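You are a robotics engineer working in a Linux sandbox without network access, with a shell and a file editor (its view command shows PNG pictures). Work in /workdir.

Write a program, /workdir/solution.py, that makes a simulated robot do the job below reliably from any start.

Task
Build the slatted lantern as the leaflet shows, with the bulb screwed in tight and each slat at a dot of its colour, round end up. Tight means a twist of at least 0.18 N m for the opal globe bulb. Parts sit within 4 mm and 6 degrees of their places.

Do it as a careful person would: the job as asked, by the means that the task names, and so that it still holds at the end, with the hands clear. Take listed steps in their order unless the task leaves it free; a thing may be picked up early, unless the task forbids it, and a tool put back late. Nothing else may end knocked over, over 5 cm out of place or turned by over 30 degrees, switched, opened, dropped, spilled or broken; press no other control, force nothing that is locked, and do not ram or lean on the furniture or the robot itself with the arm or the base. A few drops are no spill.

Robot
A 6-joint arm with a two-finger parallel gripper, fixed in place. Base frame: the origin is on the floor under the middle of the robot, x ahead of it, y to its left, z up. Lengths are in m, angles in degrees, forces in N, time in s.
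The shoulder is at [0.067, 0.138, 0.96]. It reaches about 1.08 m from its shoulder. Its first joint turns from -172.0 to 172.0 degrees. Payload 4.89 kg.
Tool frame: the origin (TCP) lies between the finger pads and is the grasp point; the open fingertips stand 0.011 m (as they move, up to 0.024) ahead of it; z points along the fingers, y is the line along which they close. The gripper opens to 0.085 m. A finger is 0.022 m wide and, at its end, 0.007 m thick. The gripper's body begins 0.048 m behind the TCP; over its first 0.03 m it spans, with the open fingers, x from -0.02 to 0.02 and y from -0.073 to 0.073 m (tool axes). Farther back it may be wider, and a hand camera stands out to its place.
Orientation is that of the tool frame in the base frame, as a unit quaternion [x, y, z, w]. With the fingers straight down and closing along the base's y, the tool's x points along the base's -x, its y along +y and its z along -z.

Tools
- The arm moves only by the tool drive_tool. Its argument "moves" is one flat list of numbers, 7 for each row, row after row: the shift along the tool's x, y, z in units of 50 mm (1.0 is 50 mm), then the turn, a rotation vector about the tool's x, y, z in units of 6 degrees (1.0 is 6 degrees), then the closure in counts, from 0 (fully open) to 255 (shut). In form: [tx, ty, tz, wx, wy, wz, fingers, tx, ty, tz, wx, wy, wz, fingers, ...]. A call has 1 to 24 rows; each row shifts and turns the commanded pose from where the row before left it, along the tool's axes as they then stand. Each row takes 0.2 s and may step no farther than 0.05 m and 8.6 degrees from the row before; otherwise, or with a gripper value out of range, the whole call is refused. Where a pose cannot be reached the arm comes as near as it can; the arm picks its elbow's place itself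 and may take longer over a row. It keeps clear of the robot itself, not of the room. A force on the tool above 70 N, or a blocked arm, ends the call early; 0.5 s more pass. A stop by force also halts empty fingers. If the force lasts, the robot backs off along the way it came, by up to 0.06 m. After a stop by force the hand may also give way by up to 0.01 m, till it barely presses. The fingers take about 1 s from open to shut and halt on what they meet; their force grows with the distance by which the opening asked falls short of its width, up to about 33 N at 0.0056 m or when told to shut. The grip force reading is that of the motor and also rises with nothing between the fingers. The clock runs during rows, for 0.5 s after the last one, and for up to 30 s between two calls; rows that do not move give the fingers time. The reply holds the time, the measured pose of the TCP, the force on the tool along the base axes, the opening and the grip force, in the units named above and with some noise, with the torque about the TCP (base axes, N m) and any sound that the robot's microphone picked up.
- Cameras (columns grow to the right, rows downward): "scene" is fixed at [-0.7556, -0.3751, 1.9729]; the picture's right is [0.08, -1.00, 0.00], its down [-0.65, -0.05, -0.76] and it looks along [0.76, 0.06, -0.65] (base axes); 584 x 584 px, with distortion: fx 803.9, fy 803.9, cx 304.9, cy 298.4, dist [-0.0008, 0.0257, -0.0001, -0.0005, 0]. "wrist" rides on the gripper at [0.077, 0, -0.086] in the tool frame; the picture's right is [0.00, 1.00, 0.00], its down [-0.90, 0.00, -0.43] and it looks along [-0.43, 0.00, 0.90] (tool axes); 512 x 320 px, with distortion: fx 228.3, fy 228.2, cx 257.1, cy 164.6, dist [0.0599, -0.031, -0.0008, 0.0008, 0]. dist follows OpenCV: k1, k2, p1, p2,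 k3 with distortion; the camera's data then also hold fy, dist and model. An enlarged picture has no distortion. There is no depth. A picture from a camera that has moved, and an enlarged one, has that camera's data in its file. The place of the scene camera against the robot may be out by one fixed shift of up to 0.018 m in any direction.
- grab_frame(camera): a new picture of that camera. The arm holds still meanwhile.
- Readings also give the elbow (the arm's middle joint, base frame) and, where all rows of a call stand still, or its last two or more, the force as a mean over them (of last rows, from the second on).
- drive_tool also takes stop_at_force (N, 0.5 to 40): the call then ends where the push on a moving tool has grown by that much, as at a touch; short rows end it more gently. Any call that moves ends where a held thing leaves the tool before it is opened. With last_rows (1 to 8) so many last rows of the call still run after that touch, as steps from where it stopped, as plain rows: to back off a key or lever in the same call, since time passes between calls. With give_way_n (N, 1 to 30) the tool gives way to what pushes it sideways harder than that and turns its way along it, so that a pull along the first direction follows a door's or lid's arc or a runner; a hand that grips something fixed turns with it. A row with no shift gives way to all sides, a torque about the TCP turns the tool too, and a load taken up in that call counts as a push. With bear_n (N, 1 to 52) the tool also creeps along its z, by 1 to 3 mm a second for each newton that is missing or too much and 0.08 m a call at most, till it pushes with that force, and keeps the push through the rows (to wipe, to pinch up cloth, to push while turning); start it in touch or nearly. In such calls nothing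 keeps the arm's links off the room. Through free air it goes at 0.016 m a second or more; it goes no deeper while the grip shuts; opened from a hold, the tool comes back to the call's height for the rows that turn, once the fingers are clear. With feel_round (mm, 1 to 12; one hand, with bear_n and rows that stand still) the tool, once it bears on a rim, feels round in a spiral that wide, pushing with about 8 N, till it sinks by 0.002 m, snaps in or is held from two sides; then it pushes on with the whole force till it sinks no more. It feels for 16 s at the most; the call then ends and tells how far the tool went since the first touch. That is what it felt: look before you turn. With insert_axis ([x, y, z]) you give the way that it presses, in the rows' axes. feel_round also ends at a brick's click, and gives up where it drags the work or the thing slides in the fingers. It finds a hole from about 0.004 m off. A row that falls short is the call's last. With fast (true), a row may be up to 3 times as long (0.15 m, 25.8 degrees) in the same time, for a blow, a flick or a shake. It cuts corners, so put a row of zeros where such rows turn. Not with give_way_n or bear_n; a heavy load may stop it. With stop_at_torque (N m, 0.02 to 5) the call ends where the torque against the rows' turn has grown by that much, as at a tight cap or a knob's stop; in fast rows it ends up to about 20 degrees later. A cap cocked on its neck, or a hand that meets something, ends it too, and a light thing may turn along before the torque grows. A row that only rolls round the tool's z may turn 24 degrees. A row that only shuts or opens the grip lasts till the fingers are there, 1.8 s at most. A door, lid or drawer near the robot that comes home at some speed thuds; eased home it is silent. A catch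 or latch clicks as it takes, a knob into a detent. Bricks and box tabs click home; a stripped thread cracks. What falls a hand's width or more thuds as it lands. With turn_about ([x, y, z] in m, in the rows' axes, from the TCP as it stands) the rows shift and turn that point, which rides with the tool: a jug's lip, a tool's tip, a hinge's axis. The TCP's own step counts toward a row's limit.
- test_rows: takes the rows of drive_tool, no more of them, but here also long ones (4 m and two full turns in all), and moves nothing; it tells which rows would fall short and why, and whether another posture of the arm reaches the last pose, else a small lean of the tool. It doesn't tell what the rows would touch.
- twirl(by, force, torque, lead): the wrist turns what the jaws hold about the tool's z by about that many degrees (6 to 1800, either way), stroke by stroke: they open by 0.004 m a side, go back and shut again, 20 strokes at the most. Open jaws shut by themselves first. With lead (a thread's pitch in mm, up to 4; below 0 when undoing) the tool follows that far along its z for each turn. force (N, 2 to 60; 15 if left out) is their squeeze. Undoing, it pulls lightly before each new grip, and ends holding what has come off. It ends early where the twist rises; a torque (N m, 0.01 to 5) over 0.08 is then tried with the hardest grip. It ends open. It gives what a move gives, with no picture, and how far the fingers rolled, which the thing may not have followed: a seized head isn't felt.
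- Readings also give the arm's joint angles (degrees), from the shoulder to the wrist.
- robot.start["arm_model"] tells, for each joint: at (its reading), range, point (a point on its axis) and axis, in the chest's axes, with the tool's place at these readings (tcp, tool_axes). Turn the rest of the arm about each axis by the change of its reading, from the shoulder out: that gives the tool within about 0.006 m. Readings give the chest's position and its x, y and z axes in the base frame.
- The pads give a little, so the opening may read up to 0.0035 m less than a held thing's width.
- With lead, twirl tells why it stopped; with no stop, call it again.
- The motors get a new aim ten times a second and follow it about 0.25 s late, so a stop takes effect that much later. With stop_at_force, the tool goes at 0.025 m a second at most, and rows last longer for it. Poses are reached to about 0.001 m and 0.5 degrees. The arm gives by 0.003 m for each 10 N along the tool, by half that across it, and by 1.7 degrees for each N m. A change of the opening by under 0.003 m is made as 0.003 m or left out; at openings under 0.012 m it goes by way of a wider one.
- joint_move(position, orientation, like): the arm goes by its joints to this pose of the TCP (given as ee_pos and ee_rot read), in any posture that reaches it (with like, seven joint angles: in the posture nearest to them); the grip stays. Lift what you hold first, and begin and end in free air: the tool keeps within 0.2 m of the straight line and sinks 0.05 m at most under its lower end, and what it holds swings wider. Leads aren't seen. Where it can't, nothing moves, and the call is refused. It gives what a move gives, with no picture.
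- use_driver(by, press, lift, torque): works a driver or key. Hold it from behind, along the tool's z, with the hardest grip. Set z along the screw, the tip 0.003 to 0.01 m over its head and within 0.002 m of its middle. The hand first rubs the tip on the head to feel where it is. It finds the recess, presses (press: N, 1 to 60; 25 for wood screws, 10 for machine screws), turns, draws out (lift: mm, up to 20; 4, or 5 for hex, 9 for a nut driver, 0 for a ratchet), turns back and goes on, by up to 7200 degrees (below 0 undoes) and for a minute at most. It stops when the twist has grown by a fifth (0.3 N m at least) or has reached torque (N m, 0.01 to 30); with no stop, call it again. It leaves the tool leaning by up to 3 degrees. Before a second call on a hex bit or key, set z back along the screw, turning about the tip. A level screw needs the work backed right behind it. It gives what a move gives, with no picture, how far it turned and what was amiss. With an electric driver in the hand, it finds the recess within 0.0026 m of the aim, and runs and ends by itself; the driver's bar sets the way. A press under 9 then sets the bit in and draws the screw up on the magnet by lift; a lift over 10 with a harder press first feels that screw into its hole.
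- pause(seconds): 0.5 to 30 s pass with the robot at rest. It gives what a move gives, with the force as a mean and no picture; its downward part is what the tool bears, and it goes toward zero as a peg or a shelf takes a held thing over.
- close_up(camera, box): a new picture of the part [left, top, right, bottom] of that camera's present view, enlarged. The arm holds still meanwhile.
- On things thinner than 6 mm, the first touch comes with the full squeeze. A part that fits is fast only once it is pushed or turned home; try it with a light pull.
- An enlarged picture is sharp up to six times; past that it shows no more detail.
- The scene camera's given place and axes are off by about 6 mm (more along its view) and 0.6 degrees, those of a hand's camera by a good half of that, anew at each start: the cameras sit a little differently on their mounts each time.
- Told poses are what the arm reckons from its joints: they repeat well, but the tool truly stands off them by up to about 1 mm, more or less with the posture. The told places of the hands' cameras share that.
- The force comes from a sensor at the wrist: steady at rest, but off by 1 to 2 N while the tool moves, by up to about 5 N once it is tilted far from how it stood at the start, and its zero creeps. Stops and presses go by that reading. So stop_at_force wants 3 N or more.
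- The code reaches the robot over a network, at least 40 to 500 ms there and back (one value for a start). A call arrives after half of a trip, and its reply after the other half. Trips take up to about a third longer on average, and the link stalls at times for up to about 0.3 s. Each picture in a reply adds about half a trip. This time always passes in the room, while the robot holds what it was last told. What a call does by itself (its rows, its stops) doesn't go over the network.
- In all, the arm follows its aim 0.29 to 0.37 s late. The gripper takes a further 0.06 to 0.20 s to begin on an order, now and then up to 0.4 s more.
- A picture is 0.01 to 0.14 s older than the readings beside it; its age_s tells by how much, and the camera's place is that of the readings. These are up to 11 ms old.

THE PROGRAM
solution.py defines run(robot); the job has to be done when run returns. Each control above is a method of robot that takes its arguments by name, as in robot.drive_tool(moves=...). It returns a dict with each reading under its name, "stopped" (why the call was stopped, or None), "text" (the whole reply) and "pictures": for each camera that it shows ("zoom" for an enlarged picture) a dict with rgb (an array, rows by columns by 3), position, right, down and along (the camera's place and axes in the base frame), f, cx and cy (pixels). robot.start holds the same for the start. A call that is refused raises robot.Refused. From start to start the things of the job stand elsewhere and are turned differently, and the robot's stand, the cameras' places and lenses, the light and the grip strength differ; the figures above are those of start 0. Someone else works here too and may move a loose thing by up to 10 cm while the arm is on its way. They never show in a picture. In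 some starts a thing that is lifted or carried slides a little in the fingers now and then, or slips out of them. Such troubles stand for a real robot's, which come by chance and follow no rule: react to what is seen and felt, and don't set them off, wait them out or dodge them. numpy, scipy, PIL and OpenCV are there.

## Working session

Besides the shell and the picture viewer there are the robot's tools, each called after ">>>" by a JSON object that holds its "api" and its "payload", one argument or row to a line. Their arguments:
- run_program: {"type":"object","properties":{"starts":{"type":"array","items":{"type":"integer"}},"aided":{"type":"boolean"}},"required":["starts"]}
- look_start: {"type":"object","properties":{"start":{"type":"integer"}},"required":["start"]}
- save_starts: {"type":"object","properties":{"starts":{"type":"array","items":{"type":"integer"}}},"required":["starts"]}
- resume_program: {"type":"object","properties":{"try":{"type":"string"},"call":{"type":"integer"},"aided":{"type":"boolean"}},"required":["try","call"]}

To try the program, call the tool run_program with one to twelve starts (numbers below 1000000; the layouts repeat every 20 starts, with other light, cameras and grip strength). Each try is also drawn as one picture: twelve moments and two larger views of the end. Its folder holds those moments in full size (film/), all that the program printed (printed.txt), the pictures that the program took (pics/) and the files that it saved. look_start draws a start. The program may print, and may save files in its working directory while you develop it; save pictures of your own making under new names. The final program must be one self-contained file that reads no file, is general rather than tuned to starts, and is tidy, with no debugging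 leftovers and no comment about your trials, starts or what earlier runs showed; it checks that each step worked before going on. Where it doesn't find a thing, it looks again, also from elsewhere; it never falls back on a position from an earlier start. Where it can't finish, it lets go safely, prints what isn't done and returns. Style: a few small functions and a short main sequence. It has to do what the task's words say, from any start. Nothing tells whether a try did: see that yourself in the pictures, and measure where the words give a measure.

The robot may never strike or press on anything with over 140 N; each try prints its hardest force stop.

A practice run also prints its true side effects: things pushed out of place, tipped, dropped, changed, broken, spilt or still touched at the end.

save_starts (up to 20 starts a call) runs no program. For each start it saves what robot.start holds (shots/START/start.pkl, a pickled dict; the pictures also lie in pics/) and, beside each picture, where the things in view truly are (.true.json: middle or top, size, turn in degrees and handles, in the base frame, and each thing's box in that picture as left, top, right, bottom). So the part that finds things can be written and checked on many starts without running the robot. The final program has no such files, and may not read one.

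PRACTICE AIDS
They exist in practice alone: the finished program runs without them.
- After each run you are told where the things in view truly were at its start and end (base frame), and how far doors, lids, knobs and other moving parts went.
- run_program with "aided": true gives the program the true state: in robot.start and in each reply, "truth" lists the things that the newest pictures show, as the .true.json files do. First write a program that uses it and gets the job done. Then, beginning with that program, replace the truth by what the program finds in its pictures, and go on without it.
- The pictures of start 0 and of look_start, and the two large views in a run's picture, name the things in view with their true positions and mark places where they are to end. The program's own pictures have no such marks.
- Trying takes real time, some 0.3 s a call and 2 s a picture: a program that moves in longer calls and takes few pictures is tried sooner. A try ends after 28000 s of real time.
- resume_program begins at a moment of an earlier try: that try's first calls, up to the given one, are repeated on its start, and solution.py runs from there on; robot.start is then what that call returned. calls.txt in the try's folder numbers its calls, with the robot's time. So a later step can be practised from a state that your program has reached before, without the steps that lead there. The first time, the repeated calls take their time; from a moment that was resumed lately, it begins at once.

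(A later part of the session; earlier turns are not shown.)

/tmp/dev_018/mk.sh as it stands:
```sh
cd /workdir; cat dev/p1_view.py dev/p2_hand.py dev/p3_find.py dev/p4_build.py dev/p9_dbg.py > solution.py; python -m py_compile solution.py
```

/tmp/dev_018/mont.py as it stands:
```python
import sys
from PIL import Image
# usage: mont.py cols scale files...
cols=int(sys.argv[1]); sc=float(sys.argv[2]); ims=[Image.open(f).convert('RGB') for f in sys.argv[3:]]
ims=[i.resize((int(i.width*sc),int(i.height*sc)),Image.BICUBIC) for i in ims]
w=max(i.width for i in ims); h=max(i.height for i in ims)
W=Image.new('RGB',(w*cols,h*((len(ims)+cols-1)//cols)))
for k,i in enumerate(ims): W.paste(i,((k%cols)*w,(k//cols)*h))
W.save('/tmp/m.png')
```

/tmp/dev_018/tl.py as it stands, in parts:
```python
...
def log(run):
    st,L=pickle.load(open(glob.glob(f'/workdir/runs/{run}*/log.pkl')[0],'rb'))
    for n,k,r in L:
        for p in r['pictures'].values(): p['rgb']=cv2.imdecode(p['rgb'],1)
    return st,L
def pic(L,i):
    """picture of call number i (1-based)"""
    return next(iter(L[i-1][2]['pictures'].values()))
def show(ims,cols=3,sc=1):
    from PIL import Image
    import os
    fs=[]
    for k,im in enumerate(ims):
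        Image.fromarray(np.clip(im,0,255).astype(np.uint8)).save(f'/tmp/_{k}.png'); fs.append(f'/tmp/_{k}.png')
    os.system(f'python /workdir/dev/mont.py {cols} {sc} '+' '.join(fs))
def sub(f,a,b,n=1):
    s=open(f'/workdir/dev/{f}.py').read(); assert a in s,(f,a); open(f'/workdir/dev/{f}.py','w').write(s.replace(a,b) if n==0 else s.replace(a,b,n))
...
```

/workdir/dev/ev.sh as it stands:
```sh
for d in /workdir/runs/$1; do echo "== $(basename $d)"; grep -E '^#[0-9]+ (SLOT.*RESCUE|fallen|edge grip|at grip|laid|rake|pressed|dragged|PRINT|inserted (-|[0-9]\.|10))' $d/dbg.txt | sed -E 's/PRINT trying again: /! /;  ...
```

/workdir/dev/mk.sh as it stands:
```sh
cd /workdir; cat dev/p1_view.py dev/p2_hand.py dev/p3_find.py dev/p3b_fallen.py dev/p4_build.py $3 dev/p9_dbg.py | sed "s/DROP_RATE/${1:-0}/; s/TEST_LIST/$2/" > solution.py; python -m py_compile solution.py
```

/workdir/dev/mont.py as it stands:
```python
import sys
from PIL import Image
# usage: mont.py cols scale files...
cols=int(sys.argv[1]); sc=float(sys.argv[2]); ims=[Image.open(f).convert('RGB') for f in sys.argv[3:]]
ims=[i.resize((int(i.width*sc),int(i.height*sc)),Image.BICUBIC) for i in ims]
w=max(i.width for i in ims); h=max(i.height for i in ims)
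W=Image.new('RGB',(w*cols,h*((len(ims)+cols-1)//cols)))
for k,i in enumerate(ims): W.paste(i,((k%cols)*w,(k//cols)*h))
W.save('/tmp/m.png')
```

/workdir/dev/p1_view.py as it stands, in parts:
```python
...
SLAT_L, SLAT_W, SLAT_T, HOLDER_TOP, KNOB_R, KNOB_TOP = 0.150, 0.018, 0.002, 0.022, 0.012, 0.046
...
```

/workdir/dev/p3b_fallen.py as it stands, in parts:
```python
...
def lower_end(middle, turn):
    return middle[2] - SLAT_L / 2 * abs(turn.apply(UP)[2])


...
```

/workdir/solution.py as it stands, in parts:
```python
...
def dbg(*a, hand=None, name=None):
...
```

View /tmp/m.png

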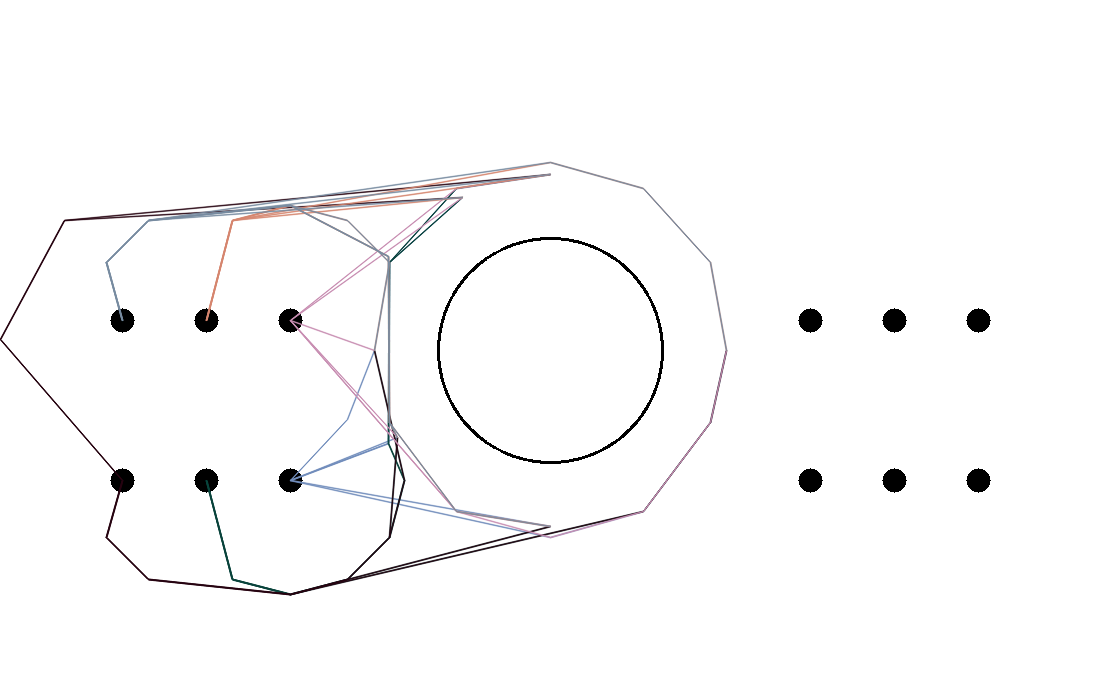

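```bash
cd /workdir; /tmp/py -c "
from tl import sub
sub('p4_build','min(lower_end(middle, turn), board + 0.025) + 0.003','min(lower_end(middle, turn), board + HOLDER_TOP) + 0.003')"; sh dev/mk.sh 0.25 ""
```

```text
(no output)
```

>>> {"api": "run_program", "payload": {
  "starts": [12,13,14,15,16,17,18,19,20,21,22,23],
  "aided": true
}}

```text
start 12: the program ran to its end; ended at 1382 s after 872 calls; force stops 0; side effects: none; picture: runs/044_start12/film.png
truly, at the start (base frame, m): diffuser tube middle [0.201, -0.455, 0.809], turned -135.0 degrees; red slat middle [0.616, -0.188, 0.834], turned -45.0 degrees; plain slat middle [0.316, -0.375, 0.834], turned -45.0 degrees; blue slat middle [0.586, -0.218, 0.834], turned -45.0 degrees; red slat middle [0.346, -0.345, 0.834], turned -45.0 degrees; plain slat middle [0.287, -0.405, 0.834], turned -45.0 degrees; blue slat middle [0.646, -0.159, 0.834], turned -45.0 degrees; red slat middle [0.53, -0.162, 0.834], turned -45.0 degrees; plain slat middle [0.343, -0.461, 0.834], turned -45.0 degrees; blue slat middle [0.403, -0.402, 0.834], turned -45.0 degrees; red slat middle [0.373, -0.432, 0.834], turned -45.0 degrees; plain slat middle [0.56, -0.132, 0.834], turned -45.0 degrees; blue slat middle [0.589, -0.102, 0.834], turned -45.0 degrees; lantern lid middle [0.308, -0.553, 0.782], turned -135.0 degrees; opal globe bulb middle [0.678, -0.063, 0.791], turned -135.0 degrees; lantern foot middle [0.484, -0.3, 0.791], turned -135.0 degrees
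truly, at the end (base frame, m): diffuser tube middle [0.483, -0.299, 0.835], turned -135.0 degrees; plain slat middle [0.443, -0.29, 0.84], turned 77.0 degrees; red slat middle [0.453, -0.271, 0.84], turned -135.0 degrees; blue slat middle [0.495, -0.34, 0.84], turned 17.0 degrees; plain slat middle [0.474, -0.341, 0.84], turned -14.0 degrees; blue slat middle [0.472, -0.259, 0.84], turned 15.0 degrees; red slat middle [0.455, -0.33, 0.84], turned -45.0 degrees; plain slat middle [0.493, -0.259, 0.84], turned -14.0 degrees; blue slat middle [0.443, -0.311, 0.84], turned -74.0 degrees; lantern lid middle [0.484, -0.3, 0.924], turned -135.0 degrees; lantern foot middle [0.484, -0.3, 0.791], turned -134.0 degrees; grey craft board middle [0.477, -0.293, 0.76], turned -135.0 degrees

start 13: the program ran to its end; ended at 1069 s after 587 calls; force stops 0; side effects: none; picture: runs/044_start13/film.png
truly, at the start (base frame, m): diffuser tube middle [0.378, -0.42, 0.809], turned -135.0 degrees; red slat middle [0.793, -0.153, 0.834], turned -45.0 degrees; plain slat middle [0.493, -0.34, 0.834], turned -45.0 degrees; blue slat middle [0.763, -0.183, 0.834], turned -45.0 degrees; red slat middle [0.523, -0.31, 0.834], turned -45.0 degrees; plain slat middle [0.463, -0.37, 0.834], turned -45.0 degrees; blue slat middle [0.823, -0.123, 0.834], turned -45.0 degrees; red slat middle [0.707, -0.126, 0.834], turned -45.0 degrees; plain slat middle [0.52, -0.426, 0.834], turned -45.0 degrees; blue slat middle [0.579, -0.367, 0.834], turned -45.0 degrees; red slat middle [0.55, -0.396, 0.834], turned -45.0 degrees; plain slat middle [0.736, -0.097, 0.834], turned -45.0 degrees; blue slat middle [0.766, -0.067, 0.834], turned -45.0 degrees; lantern lid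 middle [0.485, -0.518, 0.782], turned -135.0 degrees; opal globe bulb middle [0.855, -0.028, 0.791], turned -135.0 degrees
truly, at the end (base frame, m): diffuser tube middle [0.66, -0.264, 0.835], turned -135.0 degrees; plain slat middle [0.619, -0.255, 0.84], turned 77.0 degrees; blue slat middle [0.701, -0.252, 0.84], turned -74.0 degrees; red slat middle [0.629, -0.234, 0.84], turned -134.0 degrees; red slat middle [0.69, -0.234, 0.84], turned -42.0 degrees; plain slat middle [0.651, -0.305, 0.84], turned -14.0 degrees; blue slat middle [0.648, -0.224, 0.84], turned 17.0 degrees; red slat middle [0.631, -0.295, 0.84], turned -45.0 degrees; plain slat middle [0.67, -0.224, 0.84], turned -14.0 degrees; blue slat middle [0.62, -0.276, 0.84], turned -73.0 degrees; lantern lid middle [0.66, -0.264, 0.924], turned -127.0 degrees; lantern foot middle [0.66, -0.264, 0.791], turned -134.0 degrees; grey craft board middle [0.653, -0.257, 0.76], turned -135.0 degrees

start 14: the program ran to its end; ended at 1014 s after 622 calls; force stops 0; side effects: none; picture: runs/044_start14/film.png
truly, at the start (base frame, m): diffuser tube middle [0.271, -0.597, 0.809], turned -135.0 degrees; red slat middle [0.687, -0.33, 0.834], turned -45.0 degrees; plain slat middle [0.387, -0.517, 0.834], turned -45.0 degrees; blue slat middle [0.657, -0.36, 0.834], turned -45.0 degrees; red slat middle [0.417, -0.487, 0.834], turned -45.0 degrees; plain slat middle [0.357, -0.546, 0.834], turned -45.0 degrees; blue slat middle [0.717, -0.3, 0.834], turned -45.0 degrees; red slat middle [0.601, -0.303, 0.834], turned -45.0 degrees; plain slat middle [0.414, -0.603, 0.834], turned -45.0 degrees; blue slat middle [0.473, -0.544, 0.834], turned -45.0 degrees; red slat middle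 [0.444, -0.573, 0.834], turned -45.0 degrees; plain slat middle [0.63, -0.273, 0.834], turned -45.0 degrees; blue slat middle [0.66, -0.244, 0.834], turned -45.0 degrees; lantern lid middle [0.379, -0.694, 0.782], turned -135.0 degrees; opal globe bulb middle [0.748, -0.205, 0.791], turned -135.0 degrees; lantern foot middle [0.554, -0.441, 0.791], turned -135.0 degrees
truly, at the end (base frame, m): diffuser tube middle [0.554, -0.441, 0.835], turned -135.0 degrees; plain slat middle [0.513, -0.431, 0.84], turned -104.0 degrees; blue slat middle [0.595, -0.429, 0.84], turned -74.0 degrees; red slat middle [0.524, -0.412, 0.84], turned -134.0 degrees; plain slat middle [0.595, -0.451, 0.84], turned -103.0 degrees; blue slat middle [0.566, -0.482, 0.84], turned 16.0 degrees; red slat middle [0.585, -0.41, 0.84], turned -44.0 degrees; plain slat middle [0.544, -0.482, 0.84], turned -14.0 degrees; blue slat middle [0.542, -0.401, 0.84], turned 17.0 degrees; red slat middle [0.525, -0.472, 0.84], turned -44.0 degrees; plain slat middle [0.564, -0.4, 0.84], turned -13.0 degrees; blue slat middle [0.514, -0.453, 0.84], turned -74.0 degrees; lantern lid middle [0.554, -0.441, 0.924], turned -135.0 degrees; lantern foot middle [0.554, -0.441, 0.791], turned -134.0 degrees; grey craft board middle [0.547, -0.434, 0.76], turned -135.0 degrees

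start 15: the program ran to its end; ended at 1872 s after 1015 calls; force stops 0; side effects: none; picture: runs/044_start15/film.png
truly, at the start (base frame, m): diffuser tube middle [0.413, -0.455, 0.809], turned -135.0 degrees; red slat middle [0.828, -0.189, 0.834], turned -45.0 degrees; plain slat middle [0.528, -0.375, 0.834], turned -45.0 degrees; blue slat middle [0.799, -0.218, 0.834], turned -45.0 degrees; red slat middle [0.558, -0.346, 0.834], turned -45.0 degrees; plain slat middle [0.499, -0.405, 0.834], turned -45.0 degrees; blue slat middle [0.858, -0.159, 0.834], turned -45.0 degrees; red slat middle [0.742, -0.162, 0.834], turned -45.0 degrees; plain slat middle [0.555, -0.462, 0.834], turned -45.0 degrees; blue slat middle [0.615, -0.402, 0.834], turned -45.0 degrees; red slat middle [0.585, -0.432, 0.834], turned -45.0 degrees; plain slat middle [0.772, -0.132, 0.834], turned -45.0 degrees; blue slat middle [0.801, -0.102, 0.834], turned -45.0 degrees; lantern lid middle [0.52, -0.553, 0.782], turned -135.0 degrees; opal globe bulb middle [0.89, -0.063, 0.791], turned -135.0 degrees; lantern foot middle [0.696, -0.3, 0.791], turned -135.0 degrees
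truly, at the end (base frame, m): diffuser tube middle [0.695, -0.3, 0.835], turned -135.0 degrees; plain slat middle [0.655, -0.29, 0.84], turned -104.0 degrees; blue slat middle [0.736, -0.288, 0.84], turned -74.0 degrees; red slat middle [0.665, -0.271, 0.84], turned -134.0 degrees; blue slat middle [0.655, -0.312, 0.84], turned 106.0 degrees; red slat middle [0.724, -0.269, 0.84], turned 136.0 degrees; plain slat middle [0.685, -0.341, 0.84], turned -14.0 degrees; blue slat middle [0.684, -0.26, 0.84], turned 15.0 degrees; red slat middle [0.667, -0.33, 0.84], turned -44.0 degrees; plain slat middle [0.706, -0.259, 0.84], turned -14.0 degrees; lantern lid middle [0.695, -0.3, 0.924], turned -135.0 degrees; lantern foot middle [0.696, -0.3, 0.791], turned -134.0 degrees; grey craft board middle [0.689, -0.293, 0.76], turned -135.0 degrees

start 16: the program ran to its end; ended at 1394 s after 678 calls; force stops 0; side effects: none; picture: runs/044_start16/film.png
truly, at the start (base frame, m): diffuser tube middle [0.236, -0.491, 0.809], turned -135.0 degrees; red slat middle [0.652, -0.224, 0.834], turned -45.0 degrees; plain slat middle [0.352, -0.411, 0.834], turned -45.0 degrees; blue slat middle [0.622, -0.254, 0.834], turned -45.0 degrees; red slat middle [0.381, -0.381, 0.834], turned -45.0 degrees; plain slat middle [0.322, -0.44, 0.834], turned -45.0 degrees; blue slat middle [0.681, -0.194, 0.834], turned -45.0 degrees; red slat middle [0.565, -0.197, 0.834], turned -45.0 degrees; plain slat middle [0.379, -0.497, 0.834], turned -45.0 degrees; blue slat middle [0.438, -0.437, 0.834], turned -45.0 degrees; red slat middle [0.408, -0.467, 0.834], turned -45.0 degrees; plain slat middle [0.595, -0.167, 0.834], turned -45.0 degrees; blue slat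 middle [0.625, -0.138, 0.834], turned -45.0 degrees; lantern lid middle [0.344, -0.588, 0.782], turned -135.0 degrees; opal globe bulb middle [0.713, -0.099, 0.791], turned -135.0 degrees; lantern foot middle [0.519, -0.335, 0.791], turned -135.0 degrees
truly, at the end (base frame, m): diffuser tube middle [0.519, -0.335, 0.835], turned -135.0 degrees; red slat middle [0.549, -0.364, 0.84], turned -134.0 degrees; plain slat middle [0.478, -0.325, 0.84], turned -102.0 degrees; red slat middle [0.489, -0.306, 0.84], turned -133.0 degrees; blue slat middle [0.479, -0.347, 0.84], turned -74.0 degrees; plain slat middle [0.509, -0.376, 0.84], turned -14.0 degrees; blue slat middle [0.507, -0.295, 0.84], turned 16.0 degrees; red slat middle [0.49, -0.366, 0.84], turned -44.0 degrees; plain slat middle [0.529, -0.294, 0.84], turned -14.0 degrees; blue slat middle [0.531, -0.376, 0.84], turned 17.0 degrees; lantern lid middle [0.52, -0.335, 0.924], turned -135.0 degrees; lantern foot middle [0.519, -0.335, 0.791], turned -134.0 degrees; grey craft board middle [0.512, -0.328, 0.76], turned -135.0 degrees

start 17: the program ran to its end; ended at 3207 s after 1603 calls; force stops 0; side effects: sl slat10 on the floor; picture: runs/044_start17/film.png
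truly, at the start (base frame, m): diffuser tube middle [0.272, -0.385, 0.809], turned -135.0 degrees; red slat middle [0.687, -0.118, 0.834], turned -45.0 degrees; plain slat middle [0.387, -0.304, 0.834], turned -45.0 degrees; blue slat middle [0.657, -0.147, 0.834], turned -45.0 degrees; red slat middle [0.417, -0.275, 0.834], turned -45.0 degrees; plain slat middle [0.357, -0.334, 0.834], turned -45.0 degrees; blue slat middle [0.717, -0.088, 0.834], turned -45.0 degrees; red slat middle [0.601, -0.091, 0.834], turned -45.0 degrees; plain slat middle [0.414, -0.391, 0.834], turned -45.0 degrees; blue slat middle [0.473, -0.331, 0.834], turned -45.0 degrees; red slat middle [0.444, -0.361, 0.834], turned -45.0 degrees; plain slat middle [0.63, -0.061, 0.834], turned -45.0 degrees; blue slat middle [0.66, -0.032, 0.834], turned -45.0 degrees; lantern lid middle [0.379, -0.482, 0.782], turned -135.0 degrees; opal globe bulb middle [0.748, 0.007, 0.791], turned -135.0 degrees
truly, at the end (base frame, m): diffuser tube middle [0.553, -0.229, 0.835], turned -135.0 degrees; red slat middle [0.584, -0.258, 0.84], turned -134.0 degrees; plain slat middle [0.564, -0.188, 0.84], turned -15.0 degrees; blue slat middle [0.594, -0.218, 0.84], turned -74.0 degrees; red slat middle [0.524, -0.2, 0.84], turned -134.0 degrees; plain slat middle [0.513, -0.219, 0.84], turned 76.0 degrees; blue slat middle [0.513, -0.24, 0.84], turned -74.0 degrees; red slat middle [0.583, -0.199, 0.84], turned -44.0 degrees; plain slat middle [0.543, -0.27, 0.84], turned -14.0 degrees; blue slat middle [0.543, -0.189, 0.84], turned -164.0 degrees; red slat middle [0.525, -0.259, 0.84], turned -44.0 degrees; blue slat middle [0.565, -0.269, 0.84], turned 16.0 degrees; lantern lid middle [0.379,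 -0.482, 0.782], turned -135.0 degrees; opal globe bulb middle [0.554, -0.229, 0.835], turned 51.0 degrees; lantern foot middle [0.554, -0.229, 0.791], turned -134.0 degrees; grey craft board middle [0.547, -0.222, 0.76], turned -135.0 degrees
not done: slats, lid (1 of the slats are not in their slots)

start 18: the program ran to its end; ended at 1193 s after 746 calls; force stops 0; side effects: none; picture: runs/044_start18/film.png
truly, at the start (base frame, m): diffuser tube middle [0.378, -0.42, 0.809], turned -135.0 degrees; red slat middle [0.793, -0.153, 0.834], turned -45.0 degrees; plain slat middle [0.493, -0.34, 0.834], turned -45.0 degrees; blue slat middle [0.763, -0.183, 0.834], turned -45.0 degrees; red slat middle [0.523, -0.31, 0.834], turned -45.0 degrees; plain slat middle [0.463, -0.37, 0.834], turned -45.0 degrees; blue slat middle [0.823, -0.123, 0.834], turned -45.0 degrees; red slat middle [0.707, -0.126, 0.834], turned -45.0 degrees; plain slat middle [0.52, -0.426, 0.834], turned -45.0 degrees; blue slat middle [0.579, -0.367, 0.834], turned -45.0 degrees; red slat middle [0.55, -0.396, 0.834], turned -45.0 degrees; plain slat middle [0.736, -0.097, 0.834], turned -45.0 degrees; blue slat middle [0.766, -0.067, 0.834], turned -45.0 degrees; lantern lid middle [0.485, -0.518, 0.782], turned -135.0 degrees; opal globe bulb middle [0.855, -0.028, 0.791], turned -135.0 degrees; lantern foot middle [0.66, -0.264, 0.791], turned -135.0 degrees
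truly, at the end (base frame, m): diffuser tube middle [0.66, -0.264, 0.835], turned -135.0 degrees; plain slat middle [0.619, -0.254, 0.84], turned -104.0 degrees; blue slat middle [0.702, -0.252, 0.84], turned -74.0 degrees; red slat middle [0.63, -0.235, 0.84], turned -133.0 degrees; plain slat middle [0.701, -0.274, 0.84], turned -104.0 degrees; red slat middle [0.689, -0.234, 0.84], turned -44.0 degrees; plain slat middle [0.65, -0.307, 0.84], turned -14.0 degrees; blue slat middle [0.648, -0.224, 0.84], turned 16.0 degrees; red slat middle [0.631, -0.295, 0.84], turned -44.0 degrees; plain slat middle [0.67, -0.224, 0.84], turned -14.0 degrees; blue slat middle [0.62, -0.276, 0.84], turned -74.0 degrees; lantern lid middle [0.66, -0.264, 0.924], turned -135.0 degrees; lantern foot middle [0.66, -0.264, 0.791], turned -134.0 degrees; grey craft board middle [0.653, -0.257, 0.76], turned -135.0 degrees

start 19: the program ran to its end; ended at 1185 s after 653 calls; force stops 0; side effects: none; picture: runs/044_start19/film.png
truly, at the start (base frame, m): diffuser tube middle [0.236, -0.491, 0.809], turned -135.0 degrees; red slat middle [0.652, -0.224, 0.834], turned -45.0 degrees; plain slat middle [0.352, -0.411, 0.834], turned -45.0 degrees; blue slat middle [0.622, -0.254, 0.834], turned -45.0 degrees; red slat middle [0.381, -0.381, 0.834], turned -45.0 degrees; plain slat middle [0.322, -0.44, 0.834], turned -45.0 degrees; blue slat middle [0.681, -0.194, 0.834], turned -45.0 degrees; red slat middle [0.565, -0.197, 0.834], turned -45.0 degrees; plain slat middle [0.379, -0.497, 0.834], turned -45.0 degrees; blue slat middle [0.438, -0.437, 0.834], turned -45.0 degrees; red slat middle [0.408, -0.467, 0.834], turned -45.0 degrees; plain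 slat middle [0.595, -0.167, 0.834], turned -45.0 degrees; blue slat middle [0.625, -0.138, 0.834], turned -45.0 degrees; lantern lid middle [0.344, -0.588, 0.782], turned -135.0 degrees; opal globe bulb middle [0.713, -0.099, 0.791], turned -135.0 degrees; lantern foot middle [0.519, -0.335, 0.791], turned -135.0 degrees
truly, at the end (base frame, m): diffuser tube middle [0.519, -0.334, 0.835], turned -135.0 degrees; plain slat middle [0.477, -0.325, 0.84], turned -104.0 degrees; blue slat middle [0.559, -0.323, 0.84], turned -74.0 degrees; red slat middle [0.489, -0.306, 0.84], turned 47.0 degrees; blue slat middle [0.479, -0.347, 0.84], turned -74.0 degrees; red slat middle [0.548, -0.305, 0.84], turned -44.0 degrees; plain slat middle [0.509, -0.376, 0.84], turned -14.0 degrees; blue slat middle [0.507, -0.295, 0.84], turned 16.0 degrees; red slat middle [0.49, -0.365, 0.84], turned -44.0 degrees; plain slat middle [0.529, -0.294, 0.84], turned -14.0 degrees; blue slat middle [0.531, -0.376, 0.84], turned 16.0 degrees; lantern lid middle [0.519, -0.334, 0.924], turned -142.0 degrees; lantern foot middle [0.519, -0.335, 0.791], turned -134.0 degrees; grey craft board middle [0.512, -0.328, 0.76], turned -135.0 degrees

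start 20: the program ran to its end; ended at 1274 s after 746 calls; force stops 0; side effects: none; picture: runs/044_start20/film.png
truly, at the start (base frame, m): diffuser tube middle [0.236, -0.491, 0.809], turned -135.0 degrees; red slat middle [0.652, -0.224, 0.834], turned -45.0 degrees; plain slat middle [0.352, -0.411, 0.834], turned -45.0 degrees; blue slat middle [0.622, -0.254, 0.834], turned -45.0 degrees; red slat middle [0.381, -0.381, 0.834], turned -45.0 degrees; plain slat middle [0.322, -0.44, 0.834], turned -45.0 degrees; blue slat middle [0.681, -0.194, 0.834], turned -45.0 degrees; red slat middle [0.565, -0.197, 0.834], turned -45.0 degrees; plain slat middle [0.379, -0.497, 0.834], turned -45.0 degrees; blue slat middle [0.438, -0.437, 0.834], turned -45.0 degrees; red slat middle [0.408, -0.467, 0.834], turned -45.0 degrees; plain slat middle [0.595, -0.167, 0.834], turned -45.0 degrees; blue slat middle [0.625, -0.138, 0.834], turned -45.0 degrees; lantern lid middle [0.344, -0.588, 0.782], turned -135.0 degrees; opal globe bulb middle [0.713, -0.099, 0.791], turned -135.0 degrees; lantern foot middle [0.519, -0.335, 0.791], turned -135.0 degrees
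truly, at the end (base frame, m): diffuser tube middle [0.519, -0.334, 0.835], turned -135.0 degrees; red slat middle [0.549, -0.364, 0.84], turned -135.0 degrees; plain slat middle [0.479, -0.324, 0.84], turned -105.0 degrees; blue slat middle [0.56, -0.323, 0.84], turned -75.0 degrees; red slat middle [0.489, -0.305, 0.84], turned -134.0 degrees; plain slat middle [0.56, -0.345, 0.84], turned -106.0 degrees; blue slat middle [0.479, -0.346, 0.84], turned -74.0 degrees; red slat middle [0.549, -0.305, 0.84], turned -44.0 degrees; plain slat middle [0.508, -0.375, 0.84], turned -14.0 degrees; blue slat middle [0.508, -0.294, 0.84], turned 16.0 degrees; red slat middle [0.49, -0.364, 0.84], turned -46.0 degrees; plain slat middle [0.53, -0.294, 0.84], turned -15.0 degrees; blue slat middle [0.53, -0.375, 0.84], turned 14.0 degrees; lantern lid middle [0.52, -0.334, 0.924], turned -135.0 degrees; lantern foot middle [0.519, -0.334, 0.791], turned -135.0 degrees; grey craft board middle [0.512, -0.328, 0.76], turned -135.0 degrees

start 21: the program ran to its end; ended at 1015 s after 567 calls; force stops 0; side effects: none; picture: runs/044_start21/film.png
truly, at the start (base frame, m): diffuser tube middle [0.307, -0.562, 0.809], turned -135.0 degrees; red slat middle [0.722, -0.295, 0.834], turned -45.0 degrees; plain slat middle [0.422, -0.481, 0.834], turned -45.0 degrees; blue slat middle [0.692, -0.324, 0.834], turned -45.0 degrees; red slat middle [0.452, -0.452, 0.834], turned -45.0 degrees; plain slat middle [0.393, -0.511, 0.834], turned -45.0 degrees; blue slat middle [0.752, -0.265, 0.834], turned -45.0 degrees; red slat middle [0.636, -0.268, 0.834], turned -45.0 degrees; plain slat middle [0.449, -0.568, 0.834], turned -45.0 degrees; blue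 slat middle [0.509, -0.508, 0.834], turned -45.0 degrees; red slat middle [0.479, -0.538, 0.834], turned -45.0 degrees; plain slat middle [0.666, -0.238, 0.834], turned -45.0 degrees; blue slat middle [0.695, -0.208, 0.834], turned -45.0 degrees; lantern lid middle [0.414, -0.659, 0.782], turned -135.0 degrees; opal globe bulb middle [0.784, -0.17, 0.791], turned -135.0 degrees; lantern foot middle [0.59, -0.406, 0.791], turned -135.0 degrees
truly, at the end (base frame, m): diffuser tube middle [0.59, -0.405, 0.835], turned -135.0 degrees; red slat middle [0.62, -0.435, 0.84], turned -134.0 degrees; plain slat middle [0.549, -0.396, 0.84], turned -104.0 degrees; red slat middle [0.559, -0.377, 0.84], turned -134.0 degrees; blue slat middle [0.549, -0.418, 0.84], turned -74.0 degrees; red slat middle [0.619, -0.376, 0.84], turned -44.0 degrees; plain slat middle [0.579, -0.447, 0.84], turned -14.0 degrees; blue slat middle [0.578, -0.366, 0.84], turned 16.0 degrees; red slat middle [0.56, -0.436, 0.84], turned -44.0 degrees; plain slat middle [0.599, -0.365, 0.84], turned -14.0 degrees; blue slat middle [0.601, -0.446, 0.84], turned -164.0 degrees; lantern lid middle [0.59, -0.406, 0.924], turned -135.0 degrees; lantern foot middle [0.59, -0.406, 0.791], turned -134.0 degrees; grey craft board middle [0.583, -0.399, 0.76], turned -135.0 degrees

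start 22: the program ran to its end; ended at 1776 s after 1069 calls; force stops 0; side effects: none; picture: runs/044_start22/film.png
truly, at the start (base frame, m): diffuser tube middle [0.271, -0.455, 0.809], turned -135.0 degrees; red slat middle [0.687, -0.189, 0.834], turned -45.0 degrees; plain slat middle [0.387, -0.375, 0.834], turned -45.0 degrees; blue slat middle [0.657, -0.218, 0.834], turned -45.0 degrees; red slat middle [0.417, -0.346, 0.834], turned -45.0 degrees; plain slat middle [0.357, -0.405, 0.834], turned -45.0 degrees; blue slat middle [0.717, -0.159, 0.834], turned -45.0 degrees; red slat middle [0.601, -0.162, 0.834], turned -45.0 degrees; plain slat middle [0.414, -0.462, 0.834], turned -45.0 degrees; blue slat middle [0.473, -0.402, 0.834], turned -45.0 degrees; red slat middle [0.444, -0.432, 0.834], turned -45.0 degrees; plain slat middle [0.63, -0.132, 0.834], turned -45.0 degrees; blue slat middle [0.66, -0.102, 0.834], turned -45.0 degrees; lantern lid middle [0.379, -0.553, 0.782], turned -135.0 degrees; opal globe bulb middle [0.748, -0.063, 0.791], turned -135.0 degrees; lantern foot middle [0.554, -0.3, 0.791], turned -135.0 degrees
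truly, at the end (base frame, m): diffuser tube middle [0.556, -0.301, 0.835], turned -145.0 degrees; red slat middle [0.585, -0.33, 0.84], turned -135.0 degrees; plain slat middle [0.514, -0.289, 0.84], turned -105.0 degrees; blue slat middle [0.616, -0.282, 0.791], turned -139.0 degrees; red slat middle [0.524, -0.269, 0.84], turned -135.0 degrees; plain slat middle [0.597, -0.312, 0.84], turned -105.0 degrees; blue slat middle [0.514, -0.31, 0.84], turned -74.0 degrees; red slat middle [0.585, -0.27, 0.84], turned -45.0 degrees; plain slat middle [0.544, -0.34, 0.84], turned -15.0 degrees; blue slat middle [0.596, -0.289, 0.84], turned -75.0 degrees; red slat middle [0.525, -0.329, 0.84], turned -45.0 degrees; plain slat middle [0.566, -0.258, 0.84], turned -15.0 degrees; blue slat middle [0.544, -0.259, 0.84], turned 16.0 degrees; lantern lid middle [0.379, -0.553, 0.782], turned -135.0 degrees; opal globe bulb middle [0.555, -0.3, 0.835], turned 49.0 degrees; lantern foot middle [0.555, -0.3, 0.791], turned -135.0 degrees
not done: slats, lid (1 of the slats are not in their slots)

start 23: the program ran to its end; ended at 1314 s after 813 calls; force stops 0; side effects: none; picture: runs/044_start23/film.png
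truly, at the start (base frame, m): diffuser tube middle [0.378, -0.42, 0.809], turned -135.0 degrees; red slat middle [0.793, -0.153, 0.834], turned -45.0 degrees; plain slat middle [0.493, -0.34, 0.834], turned -45.0 degrees; blue slat middle [0.763, -0.183, 0.834], turned -45.0 degrees; red slat middle [0.523, -0.31, 0.834], turned -45.0 degrees; plain slat middle [0.463, -0.37, 0.834], turned -45.0 degrees; blue slat middle [0.823, -0.123, 0.834], turned -45.0 degrees; red slat middle [0.707, -0.126, 0.834], turned -45.0 degrees; plain slat middle [0.52, -0.426, 0.834], turned -45.0 degrees; blue slat middle [0.579, -0.367, 0.834], turned -45.0 degrees; red slat middle [0.55, -0.396, 0.834], turned -45.0 degrees; plain slat middle [0.736, -0.097, 0.834], turned -45.0 degrees; blue slat middle [0.766, -0.067, 0.834], turned -45.0 degrees; lantern lid middle [0.485, -0.518, 0.782], turned -135.0 degrees; opal globe bulb middle [0.855, -0.028, 0.791], turned -135.0 degrees
truly, at the end (base frame, m): diffuser tube middle [0.66, -0.264, 0.835], turned -135.0 degrees; red slat middle [0.691, -0.294, 0.84], turned -133.0 degrees; plain slat middle [0.619, -0.255, 0.84], turned -104.0 degrees; blue slat middle [0.701, -0.253, 0.84], turned -73.0 degrees; red slat middle [0.63, -0.235, 0.84], turned -134.0 degrees; plain slat middle [0.701, -0.274, 0.84], turned -103.0 degrees; blue slat middle [0.62, -0.276, 0.84], turned -73.0 degrees; red slat middle [0.689, -0.234, 0.84], turned -43.0 degrees; plain slat middle [0.651, -0.305, 0.84], turned -14.0 degrees; blue slat middle [0.649, -0.224, 0.84], turned 16.0 degrees; red slat middle [0.631, -0.295, 0.84], turned -44.0 degrees; plain slat middle [0.67, -0.224, 0.84], turned -14.0 degrees; blue slat middle [0.672, -0.305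, 0.84], turned 16.0 degrees; lantern lid middle [0.661, -0.264, 0.924], turned -135.0 degrees; lantern foot middle [0.66, -0.264, 0.791], turned -134.0 degrees; grey craft board middle [0.653, -0.257, 0.76], turned -135.0 degrees
```

```bash
cd /workdir; cat > dev/sum.sh <<'EOF'
for d in /workdir/runs/$1; do echo "$(basename $d): drops $(grep -c 'STOP TEST drop' $d/dbg.txt) slips $(grep -c 'STOP stopped.*held thing' $d/dbg.txt) rescues $(grep -c 'RESCUE' $d/dbg.txt) pinches $(grep -c 'edge grip' $d/dbg.txt) pushes $(grep -c ' rake ' $d/dbg.txt) | $(grep PRINT $d/dbg.txt | grep -v 'TEST drop' | sed -E 's/PRINT (trying again: )?//; s/the hand did not arrive //; s/; the commanded pose is now the measured one//; s/: the held thing left the tool/ SLIP/' | cut -c1-70 | tr '\n' ';' | cut -c1-${2:-400})"; done
EOF
sh dev/sum.sh '044*'; sh dev/ev.sh '044_start17' 130 90 | grep -v ' fallen .* 0\.[01] '
```

```text
044_start12: drops 4 slips 0 rescues 4 pinches 4 pushes 0 | 
044_start13: drops 2 slips 0 rescues 1 pinches 1 pushes 0 | 
044_start14: drops 3 slips 0 rescues 1 pinches 1 pushes 0 | 
044_start15: drops 2 slips 2 rescues 5 pinches 5 pushes 2 | #181 the fallen slat is not between the fingers;#233 the hand met something on its way down;#452 (stopped in row 7 SLIP);#730 (stopped in row 5 SLIP);
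044_start16: drops 3 slips 0 rescues 2 pinches 2 pushes 0 | 
044_start17: drops 5 slips 1 rescues 14 pinches 3 pushes 1 | #423 a plain slat is nowhere to be seen;#477 a plain slat is nowhere to be seen;#539 a plain slat is nowhere to be seen;#633 a plain slat is nowhere to be seen;#689 (stopped in row 7 SLIP);#1124 a plain slat is nowhere to be seen;#1170 a plain slat is nowhere to be seen;#1192 the plain slat is not where it was seen;#1246 a plain slat is nowhere to be seen;#1292 a plain slat is nowhere to be seen;#
044_start18: drops 3 slips 3 rescues 2 pinches 2 pushes 0 | #341 (stopped in row 7 SLIP);#512 (stopped in row 3 SLIP);#631 (stopped in row 7 SLIP);
044_start19: drops 2 slips 0 rescues 2 pinches 2 pushes 0 | 
044_start20: drops 4 slips 0 rescues 1 pinches 1 pushes 0 | #139 the tube did not go into its seat;
044_start21: drops 1 slips 0 rescues 1 pinches 1 pushes 0 | 
044_start22: drops 2 slips 0 rescues 7 pinches 5 pushes 1 | #509 the fallen slat is not between the fingers;#584 the fallen slat is not between the fingers;#666 the fallen slat is not between the fingers;#748 the fallen slat is not between the fingers;#837 a blue slat is nowhere to be seen;#948 the fallen slat is not between the fingers;#1046 a blue slat is nowhere to be seen;#1064 not done: slats, lid (1 of the slats are not in their slots);
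044_start23: drops 3 slips 2 rescues 2 pinches 2 pushes 0 | #123 (stopped in row 7 SLIP);#254 (stopped in row 7 SLIP);
== 044_start17
#162 inserted 3.4 [-0.6 0.3 1.2]
#237 ! (TEST drop carry row 1)
#255 SLOT 2 plain RESCUE
#324 rake [-0.0 15.0 0.0] [-35.7 -34.9 0.0] [0.2 0.2 -0.9]
#330 pressed [-0.6 0.1 -5.3] [0.5 1.3 2.4]
#332 dragged [-35.3 -34.3 -4.6] [1.2 1.2 1.6]
#423 ! a plain slat is nowhere to be seen
#441 SLOT 2 plain RESCUE
#461 fallen plain 0.2 [543.6 -2.6 756.4] tilt 106.9 way 90.1 true [([0.543, -0.002, 0.756], 107)]
#477 ! a plain slat is nowhere to be seen
#495 SLOT 2 plain RESCUE
#515 fallen plain 0.2 [543.5 -2.3 756.7] tilt 107.3 way 90.0 true [([0.543, -0.002, 0.756], 107)]
#523 fallen plain 0.2 [543.4 -2.5 756.7] tilt 106.9 way 90.1 true [([0.543, -0.002, 0.756], 107)]
#539 ! a plain slat is nowhere to be seen
#557 SLOT 2 plain RESCUE
#633 ! a plain slat is nowhere to be seen
#662 ! (TEST drop carry row 2)
#689 ! (stopped in row 7; the commanded pose is now the measured one)
#718 ! (TEST drop carry row 8)
#747 ! (TEST drop carry row 15)
#792 SLOT 2 plain RESCUE
#812 fallen plain 0.3 [368.6 -286.3 832.2] tilt 0.2 way 129.2 true [([0.545, -0.102, 0.7], 90), ([0.582, -0.319, 0.7], 90), ([0.54
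#818 at grip [-0.0 -0.6 -0.4] [-0.1 0.3 1.1]
#841 SLOT 5 plain RESCUE
#869 fallen plain 0.4 [545.6 -103.5 761.0] tilt 90.1 way 45.1 true [([0.545, -0.102, 0.7], 90), ([0.582, -0.319, 0.7], 90), ([0.54
#880 edge grip [0.0 20.8 -2.3] slant 20.0 tilt 20.1 way -89.9
#886 at grip [1.3 -0.5 -3.2] [-1.2 0.0 2.8]
#896 laid [0.5 0.6 -0.4] [-0.4 0.3 1.1]
#908 fallen plain 0.3 [400.1 -461.8 795.2] tilt 62.4 way -135.1 true [([0.4, -0.461, 0.794], 62), ([0.582, -0.319, 0.7], 90), ([0.
#914 at grip [-0.3 -0.1 -0.7] [2.9 2.4 4.7]
#935 SLOT 8 plain RESCUE
#979 fallen plain 0.4 [582.5 -320.2 760.9] tilt 90.4 way 49.5 true [([0.582, -0.319, 0.7], 90), ([0.271, 0.444, 0.001], 90)]
#994 edge grip [0.0 20.4 -64.9] slant 14.0 tilt 14.4 way -119.9
#1000 at grip [-0.2 0.3 -2.9] [-1.5 0.0 2.7]
#1009 laid [-0.1 0.1 1.0] [-1.3 0.4 0.2]
#1021 fallen plain 0.3 [406.2 -476.1 796.0] tilt 61.6 way -165.0 true [([0.406, -0.475, 0.795], 62), ([0.271, 0.444, 0.001], 90)]
#1027 at grip [0.4 0.1 -0.9] [3.2 1.7 4.9]
#1048 SLOT 11 plain RESCUE
#1124 ! a plain slat is nowhere to be seen
#1142 SLOT 11 plain RESCUE
#1170 ! a plain slat is nowhere to be seen
#1192 ! the plain slat is not where it was seen
#1210 SLOT 11 plain RESCUE
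#1246 ! a plain slat is nowhere to be seen
#1264 SLOT 11 plain RESCUE
```

```bash
cd /workdir; sh dev/ev.sh '044_start22' 130 90 | grep -v ' fallen .* 0\.[01] ' | tail -42
```

```text
== 044_start22
#151 ! (TEST drop gripped row 4)
#372 ! (TEST drop carry row 1)
#390 SLOT 0 blue RESCUE
#423 rake [-0.0 -15.0 13.6] [40.6 -29.0 0.0] [-0.6 -0.0 -0.7]
#429 pressed [-0.0 -1.1 -4.7] [0.3 0.5 1.4]
#430 dragged [20.9 -17.4 -3.8] [0.4 1.1 1.0]
#503 edge grip [-0.0 20.4 -15.0] slant 14.0 tilt 34.4 way -119.9
#508 at grip [0.8 -0.6 -0.4] [-0.2 0.4 1.5]
#509 ! the fallen slat is not between the fingers
#527 SLOT 0 blue RESCUE
#578 edge grip [-0.0 20.4 -25.0] slant 14.0 tilt 30.3 way -119.9
#583 at grip [0.6 -0.6 -0.6] [0.7 1.3 1.9]
#584 ! the fallen slat is not between the fingers
#602 SLOT 0 blue RESCUE
#660 edge grip [0.0 20.4 -34.9] slant 14.0 tilt 4.9 way -119.9
#665 at grip [-0.2 0.0 0.6] [0.7 0.1 0.7]
#666 ! the fallen slat is not between the fingers
#684 SLOT 0 blue RESCUE
#742 edge grip [0.0 20.8 -7.7] slant 20.0 tilt 34.7 way -119.9
#747 at grip [0.7 -0.4 0.1] [0.8 0.8 2.2]
#748 ! the fallen slat is not between the fingers
#793 SLOT 3 blue RESCUE
#837 ! a blue slat is nowhere to be seen
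#884 SLOT 6 blue RESCUE
#942 edge grip [-0.0 20.8 -42.3] slant 20.0 tilt 0.4 way -119.9
#947 at grip [-0.8 0.6 -0.4] [1.0 0.2 0.4]
#948 ! the fallen slat is not between the fingers
#994 SLOT 9 blue RESCUE
#1046 ! a blue slat is nowhere to be seen
#1064 PRINT not done: slats, lid (1 of the slats are not in their slots)
```

```bash
cd /workdir; awk -F'[# ]' '$2>=225 && $2<=480' runs/044_start17/dbg.txt | grep -E ' (fallen|LOST|rake|dragged|stock) ' | cut -c1-150 | head -24; echo; awk -F'[# ]' '$2>=365 && $2<=585' runs/044_start22/dbg.txt | grep -E ' (fallen|LOST|rake|dragged|stock) ' | cut -c1-150 | head -24
cat > /tmp/t2.py <<'EOF'
from tl import *
ims=[]
for run,rs in (('044_start17',[(277,283),(455,461)]),('044_start22',[(404,410),(541,547)])):
    st,L=log(run)
    for a,b in rs: ims+=[pic(L,i)['rgb'] for i in range(a,b) if L[i-1][2]['pictures'] and L[i-1][0]=='close_up'][:3]
show(ims,3,1)
EOF
/tmp/py /tmp/t2.py
```

```text
#237 LOST | w 0.0 p [587.60 -40.80 947.70] TRUE blue slat inhand [-44.93 56.69 114.08] tilt 0 yaw -45.0
#255 stock {'red': 0, 'plain': 3, 'blue': 4} 12
#275 fallen plain 0.17 [588.67 -19.82 765.26] tilt 91.48 way 134.40 true [([0.564, 0.006, 0.768], 90)]
#283 fallen plain 0.05 [803.77 -242.03 826.04] tilt 139.17 way 3.98 true [([0.564, 0.006, 0.768], 90)]
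#291 fallen plain 0.05 [629.55 -70.90 787.08] tilt 71.79 way -51.06 true [([0.564, 0.006, 0.768], 90)]
#299 fallen plain 0.04 [377.99 -489.88 778.71] tilt 151.45 way -106.57 true [([0.564, 0.006, 0.768], 90)]
#307 fallen plain 0.00 [910.76 -168.34 848.66] tilt 132.05 way -5.90 true [([0.564, 0.006, 0.768], 90)]
#315 fallen plain 0.01 [873.47 -214.33 767.19] tilt 97.75 way -113.13 true [([0.564, 0.006, 0.768], 90)]
#324 rake [-0.00 15.00 0.00] [-35.72 -34.99 0.00] [0.24 0.24 -0.94]
#332 dragged [-35.33 -34.30 -4.60] [1.20 1.20 1.60] | w 0.0 p [560.10 -36.30 786.50] TRUE plain slat inhand [-0.66 36.43 32.73] tilt 107 yaw -175.0
#347 stock {'red': 0, 'plain': 3, 'blue': 4} 12
#367 fallen plain 0.06 [837.69 -222.55 763.87] tilt 35.64 way -174.85 true [([0.543, -0.002, 0.756], 107)]
#375 fallen plain 0.04 [557.67 16.14 813.24] tilt 10.65 way 3.20 true [([0.543, -0.002, 0.756], 107)]
#383 fallen plain 0.06 [377.03 -490.88 787.03] tilt 151.55 way -113.73 true [([0.543, -0.002, 0.756], 107)]
#391 fallen plain 0.08 [810.25 -254.49 836.54] tilt 132.92 way 7.37 true [([0.543, -0.002, 0.756], 107)]
#399 fallen plain 0.08 [537.47 6.44 795.65] tilt 22.00 way -106.37 true [([0.543, -0.002, 0.756], 107)]
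#407 fallen plain 0.01 [899.26 -172.93 842.21] tilt 47.02 way -164.75 true [([0.543, -0.002, 0.756], 107)]
#415 fallen plain 0.01 [902.64 -155.13 775.92] tilt 34.28 way 174.39 true [([0.543, -0.002, 0.756], 107)]
#423 fallen plain 0.00 [734.41 -322.69 844.86] tilt 46.90 way 103.73 true [([0.543, -0.002, 0.756], 107)]
#423 LOST | w 85.3 p [587.50 -248.50 1055.00] TRUE red slat inhand [128.70 -9.65 172.24] tilt 0 yaw -134.0
#441 stock {'red': 0, 'plain': 3, 'blue': 4} 12
#461 fallen plain 0.25 [543.65 -2.65 756.48] tilt 106.95 way 90.17 true [([0.543, -0.002, 0.756], 107)]
#469 fallen plain 0.14 [543.48 -2.52 756.48] tilt 106.93 way 90.17 true [([0.543, -0.002, 0.756], 107)]
#477 fallen plain 0.07 [376.92 -488.40 785.09] tilt 28.21 way 63.87 true [([0.543, -0.002, 0.756], 107)]

#372 LOST | w 0.0 p [639.00 -277.10 947.40] TRUE plain slat inhand [6.52 -53.22 107.27] tilt 1 yaw -104.0
#390 stock {'red': 0, 'plain': 0, 'blue': 3} 12
#410 fallen blue 0.15 [609.90 -274.00 800.98] tilt 108.93 way 54.46 true [([0.607, -0.281, 0.794], 69)]
#423 rake [-0.00 -15.00 13.60] [40.69 -29.06 0.00] [-0.61 -0.08 -0.78]
#430 dragged [20.98 -17.44 -3.84] [0.40 1.10 1.00] | w 0.0 p [630.00 -271.70 819.60] TRUE blue slat inhand [-14.27 -10.15 28.37] tilt 90 yaw 126.0
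#445 stock {'red': 0, 'plain': 0, 'blue': 3} 12
#465 fallen blue 0.12 [616.48 -282.05 793.02] tilt 109.17 way 45.28 true [([0.616, -0.282, 0.791], 71)]
#473 fallen blue 0.15 [609.69 -278.87 804.58] tilt 69.58 way -134.89 true [([0.616, -0.282, 0.791], 71)]
#481 fallen blue 0.07 [607.06 -273.36 840.90] tilt 17.66 way 163.31 true [([0.616, -0.282, 0.791], 71)]
#489 fallen blue 0.10 [608.76 -286.13 784.62] tilt 88.11 way -130.68 true [([0.616, -0.282, 0.791], 71)]
#509 PRINT trying again: the fallen slat is not between the fingers
#509 LOST | w 15.9 p [624.80 -264.60 819.40] TRUE blue slat inhand [-0.73 -6.08 33.90] tilt 71 yaw -141.0
#527 stock {'red': 0, 'plain': 0, 'blue': 3} 12
#547 fallen blue 0.09 [630.28 -255.09 826.47] tilt 33.74 way -148.73 true [([0.616, -0.282, 0.791], 71)]
#555 fallen blue 0.16 [608.57 -281.07 800.93] tilt 73.68 way -134.26 true [([0.616, -0.282, 0.791], 71)]
#563 fallen blue 0.12 [617.37 -280.11 794.07] tilt 110.28 way 44.87 true [([0.616, -0.282, 0.791], 71)]
#584 PRINT trying again: the fallen slat is not between the fingers
#584 LOST | w 15.7 p [629.60 -260.30 814.40] TRUE blue slat inhand [9.67 -5.43 32.87] tilt 71 yaw -141.0
```

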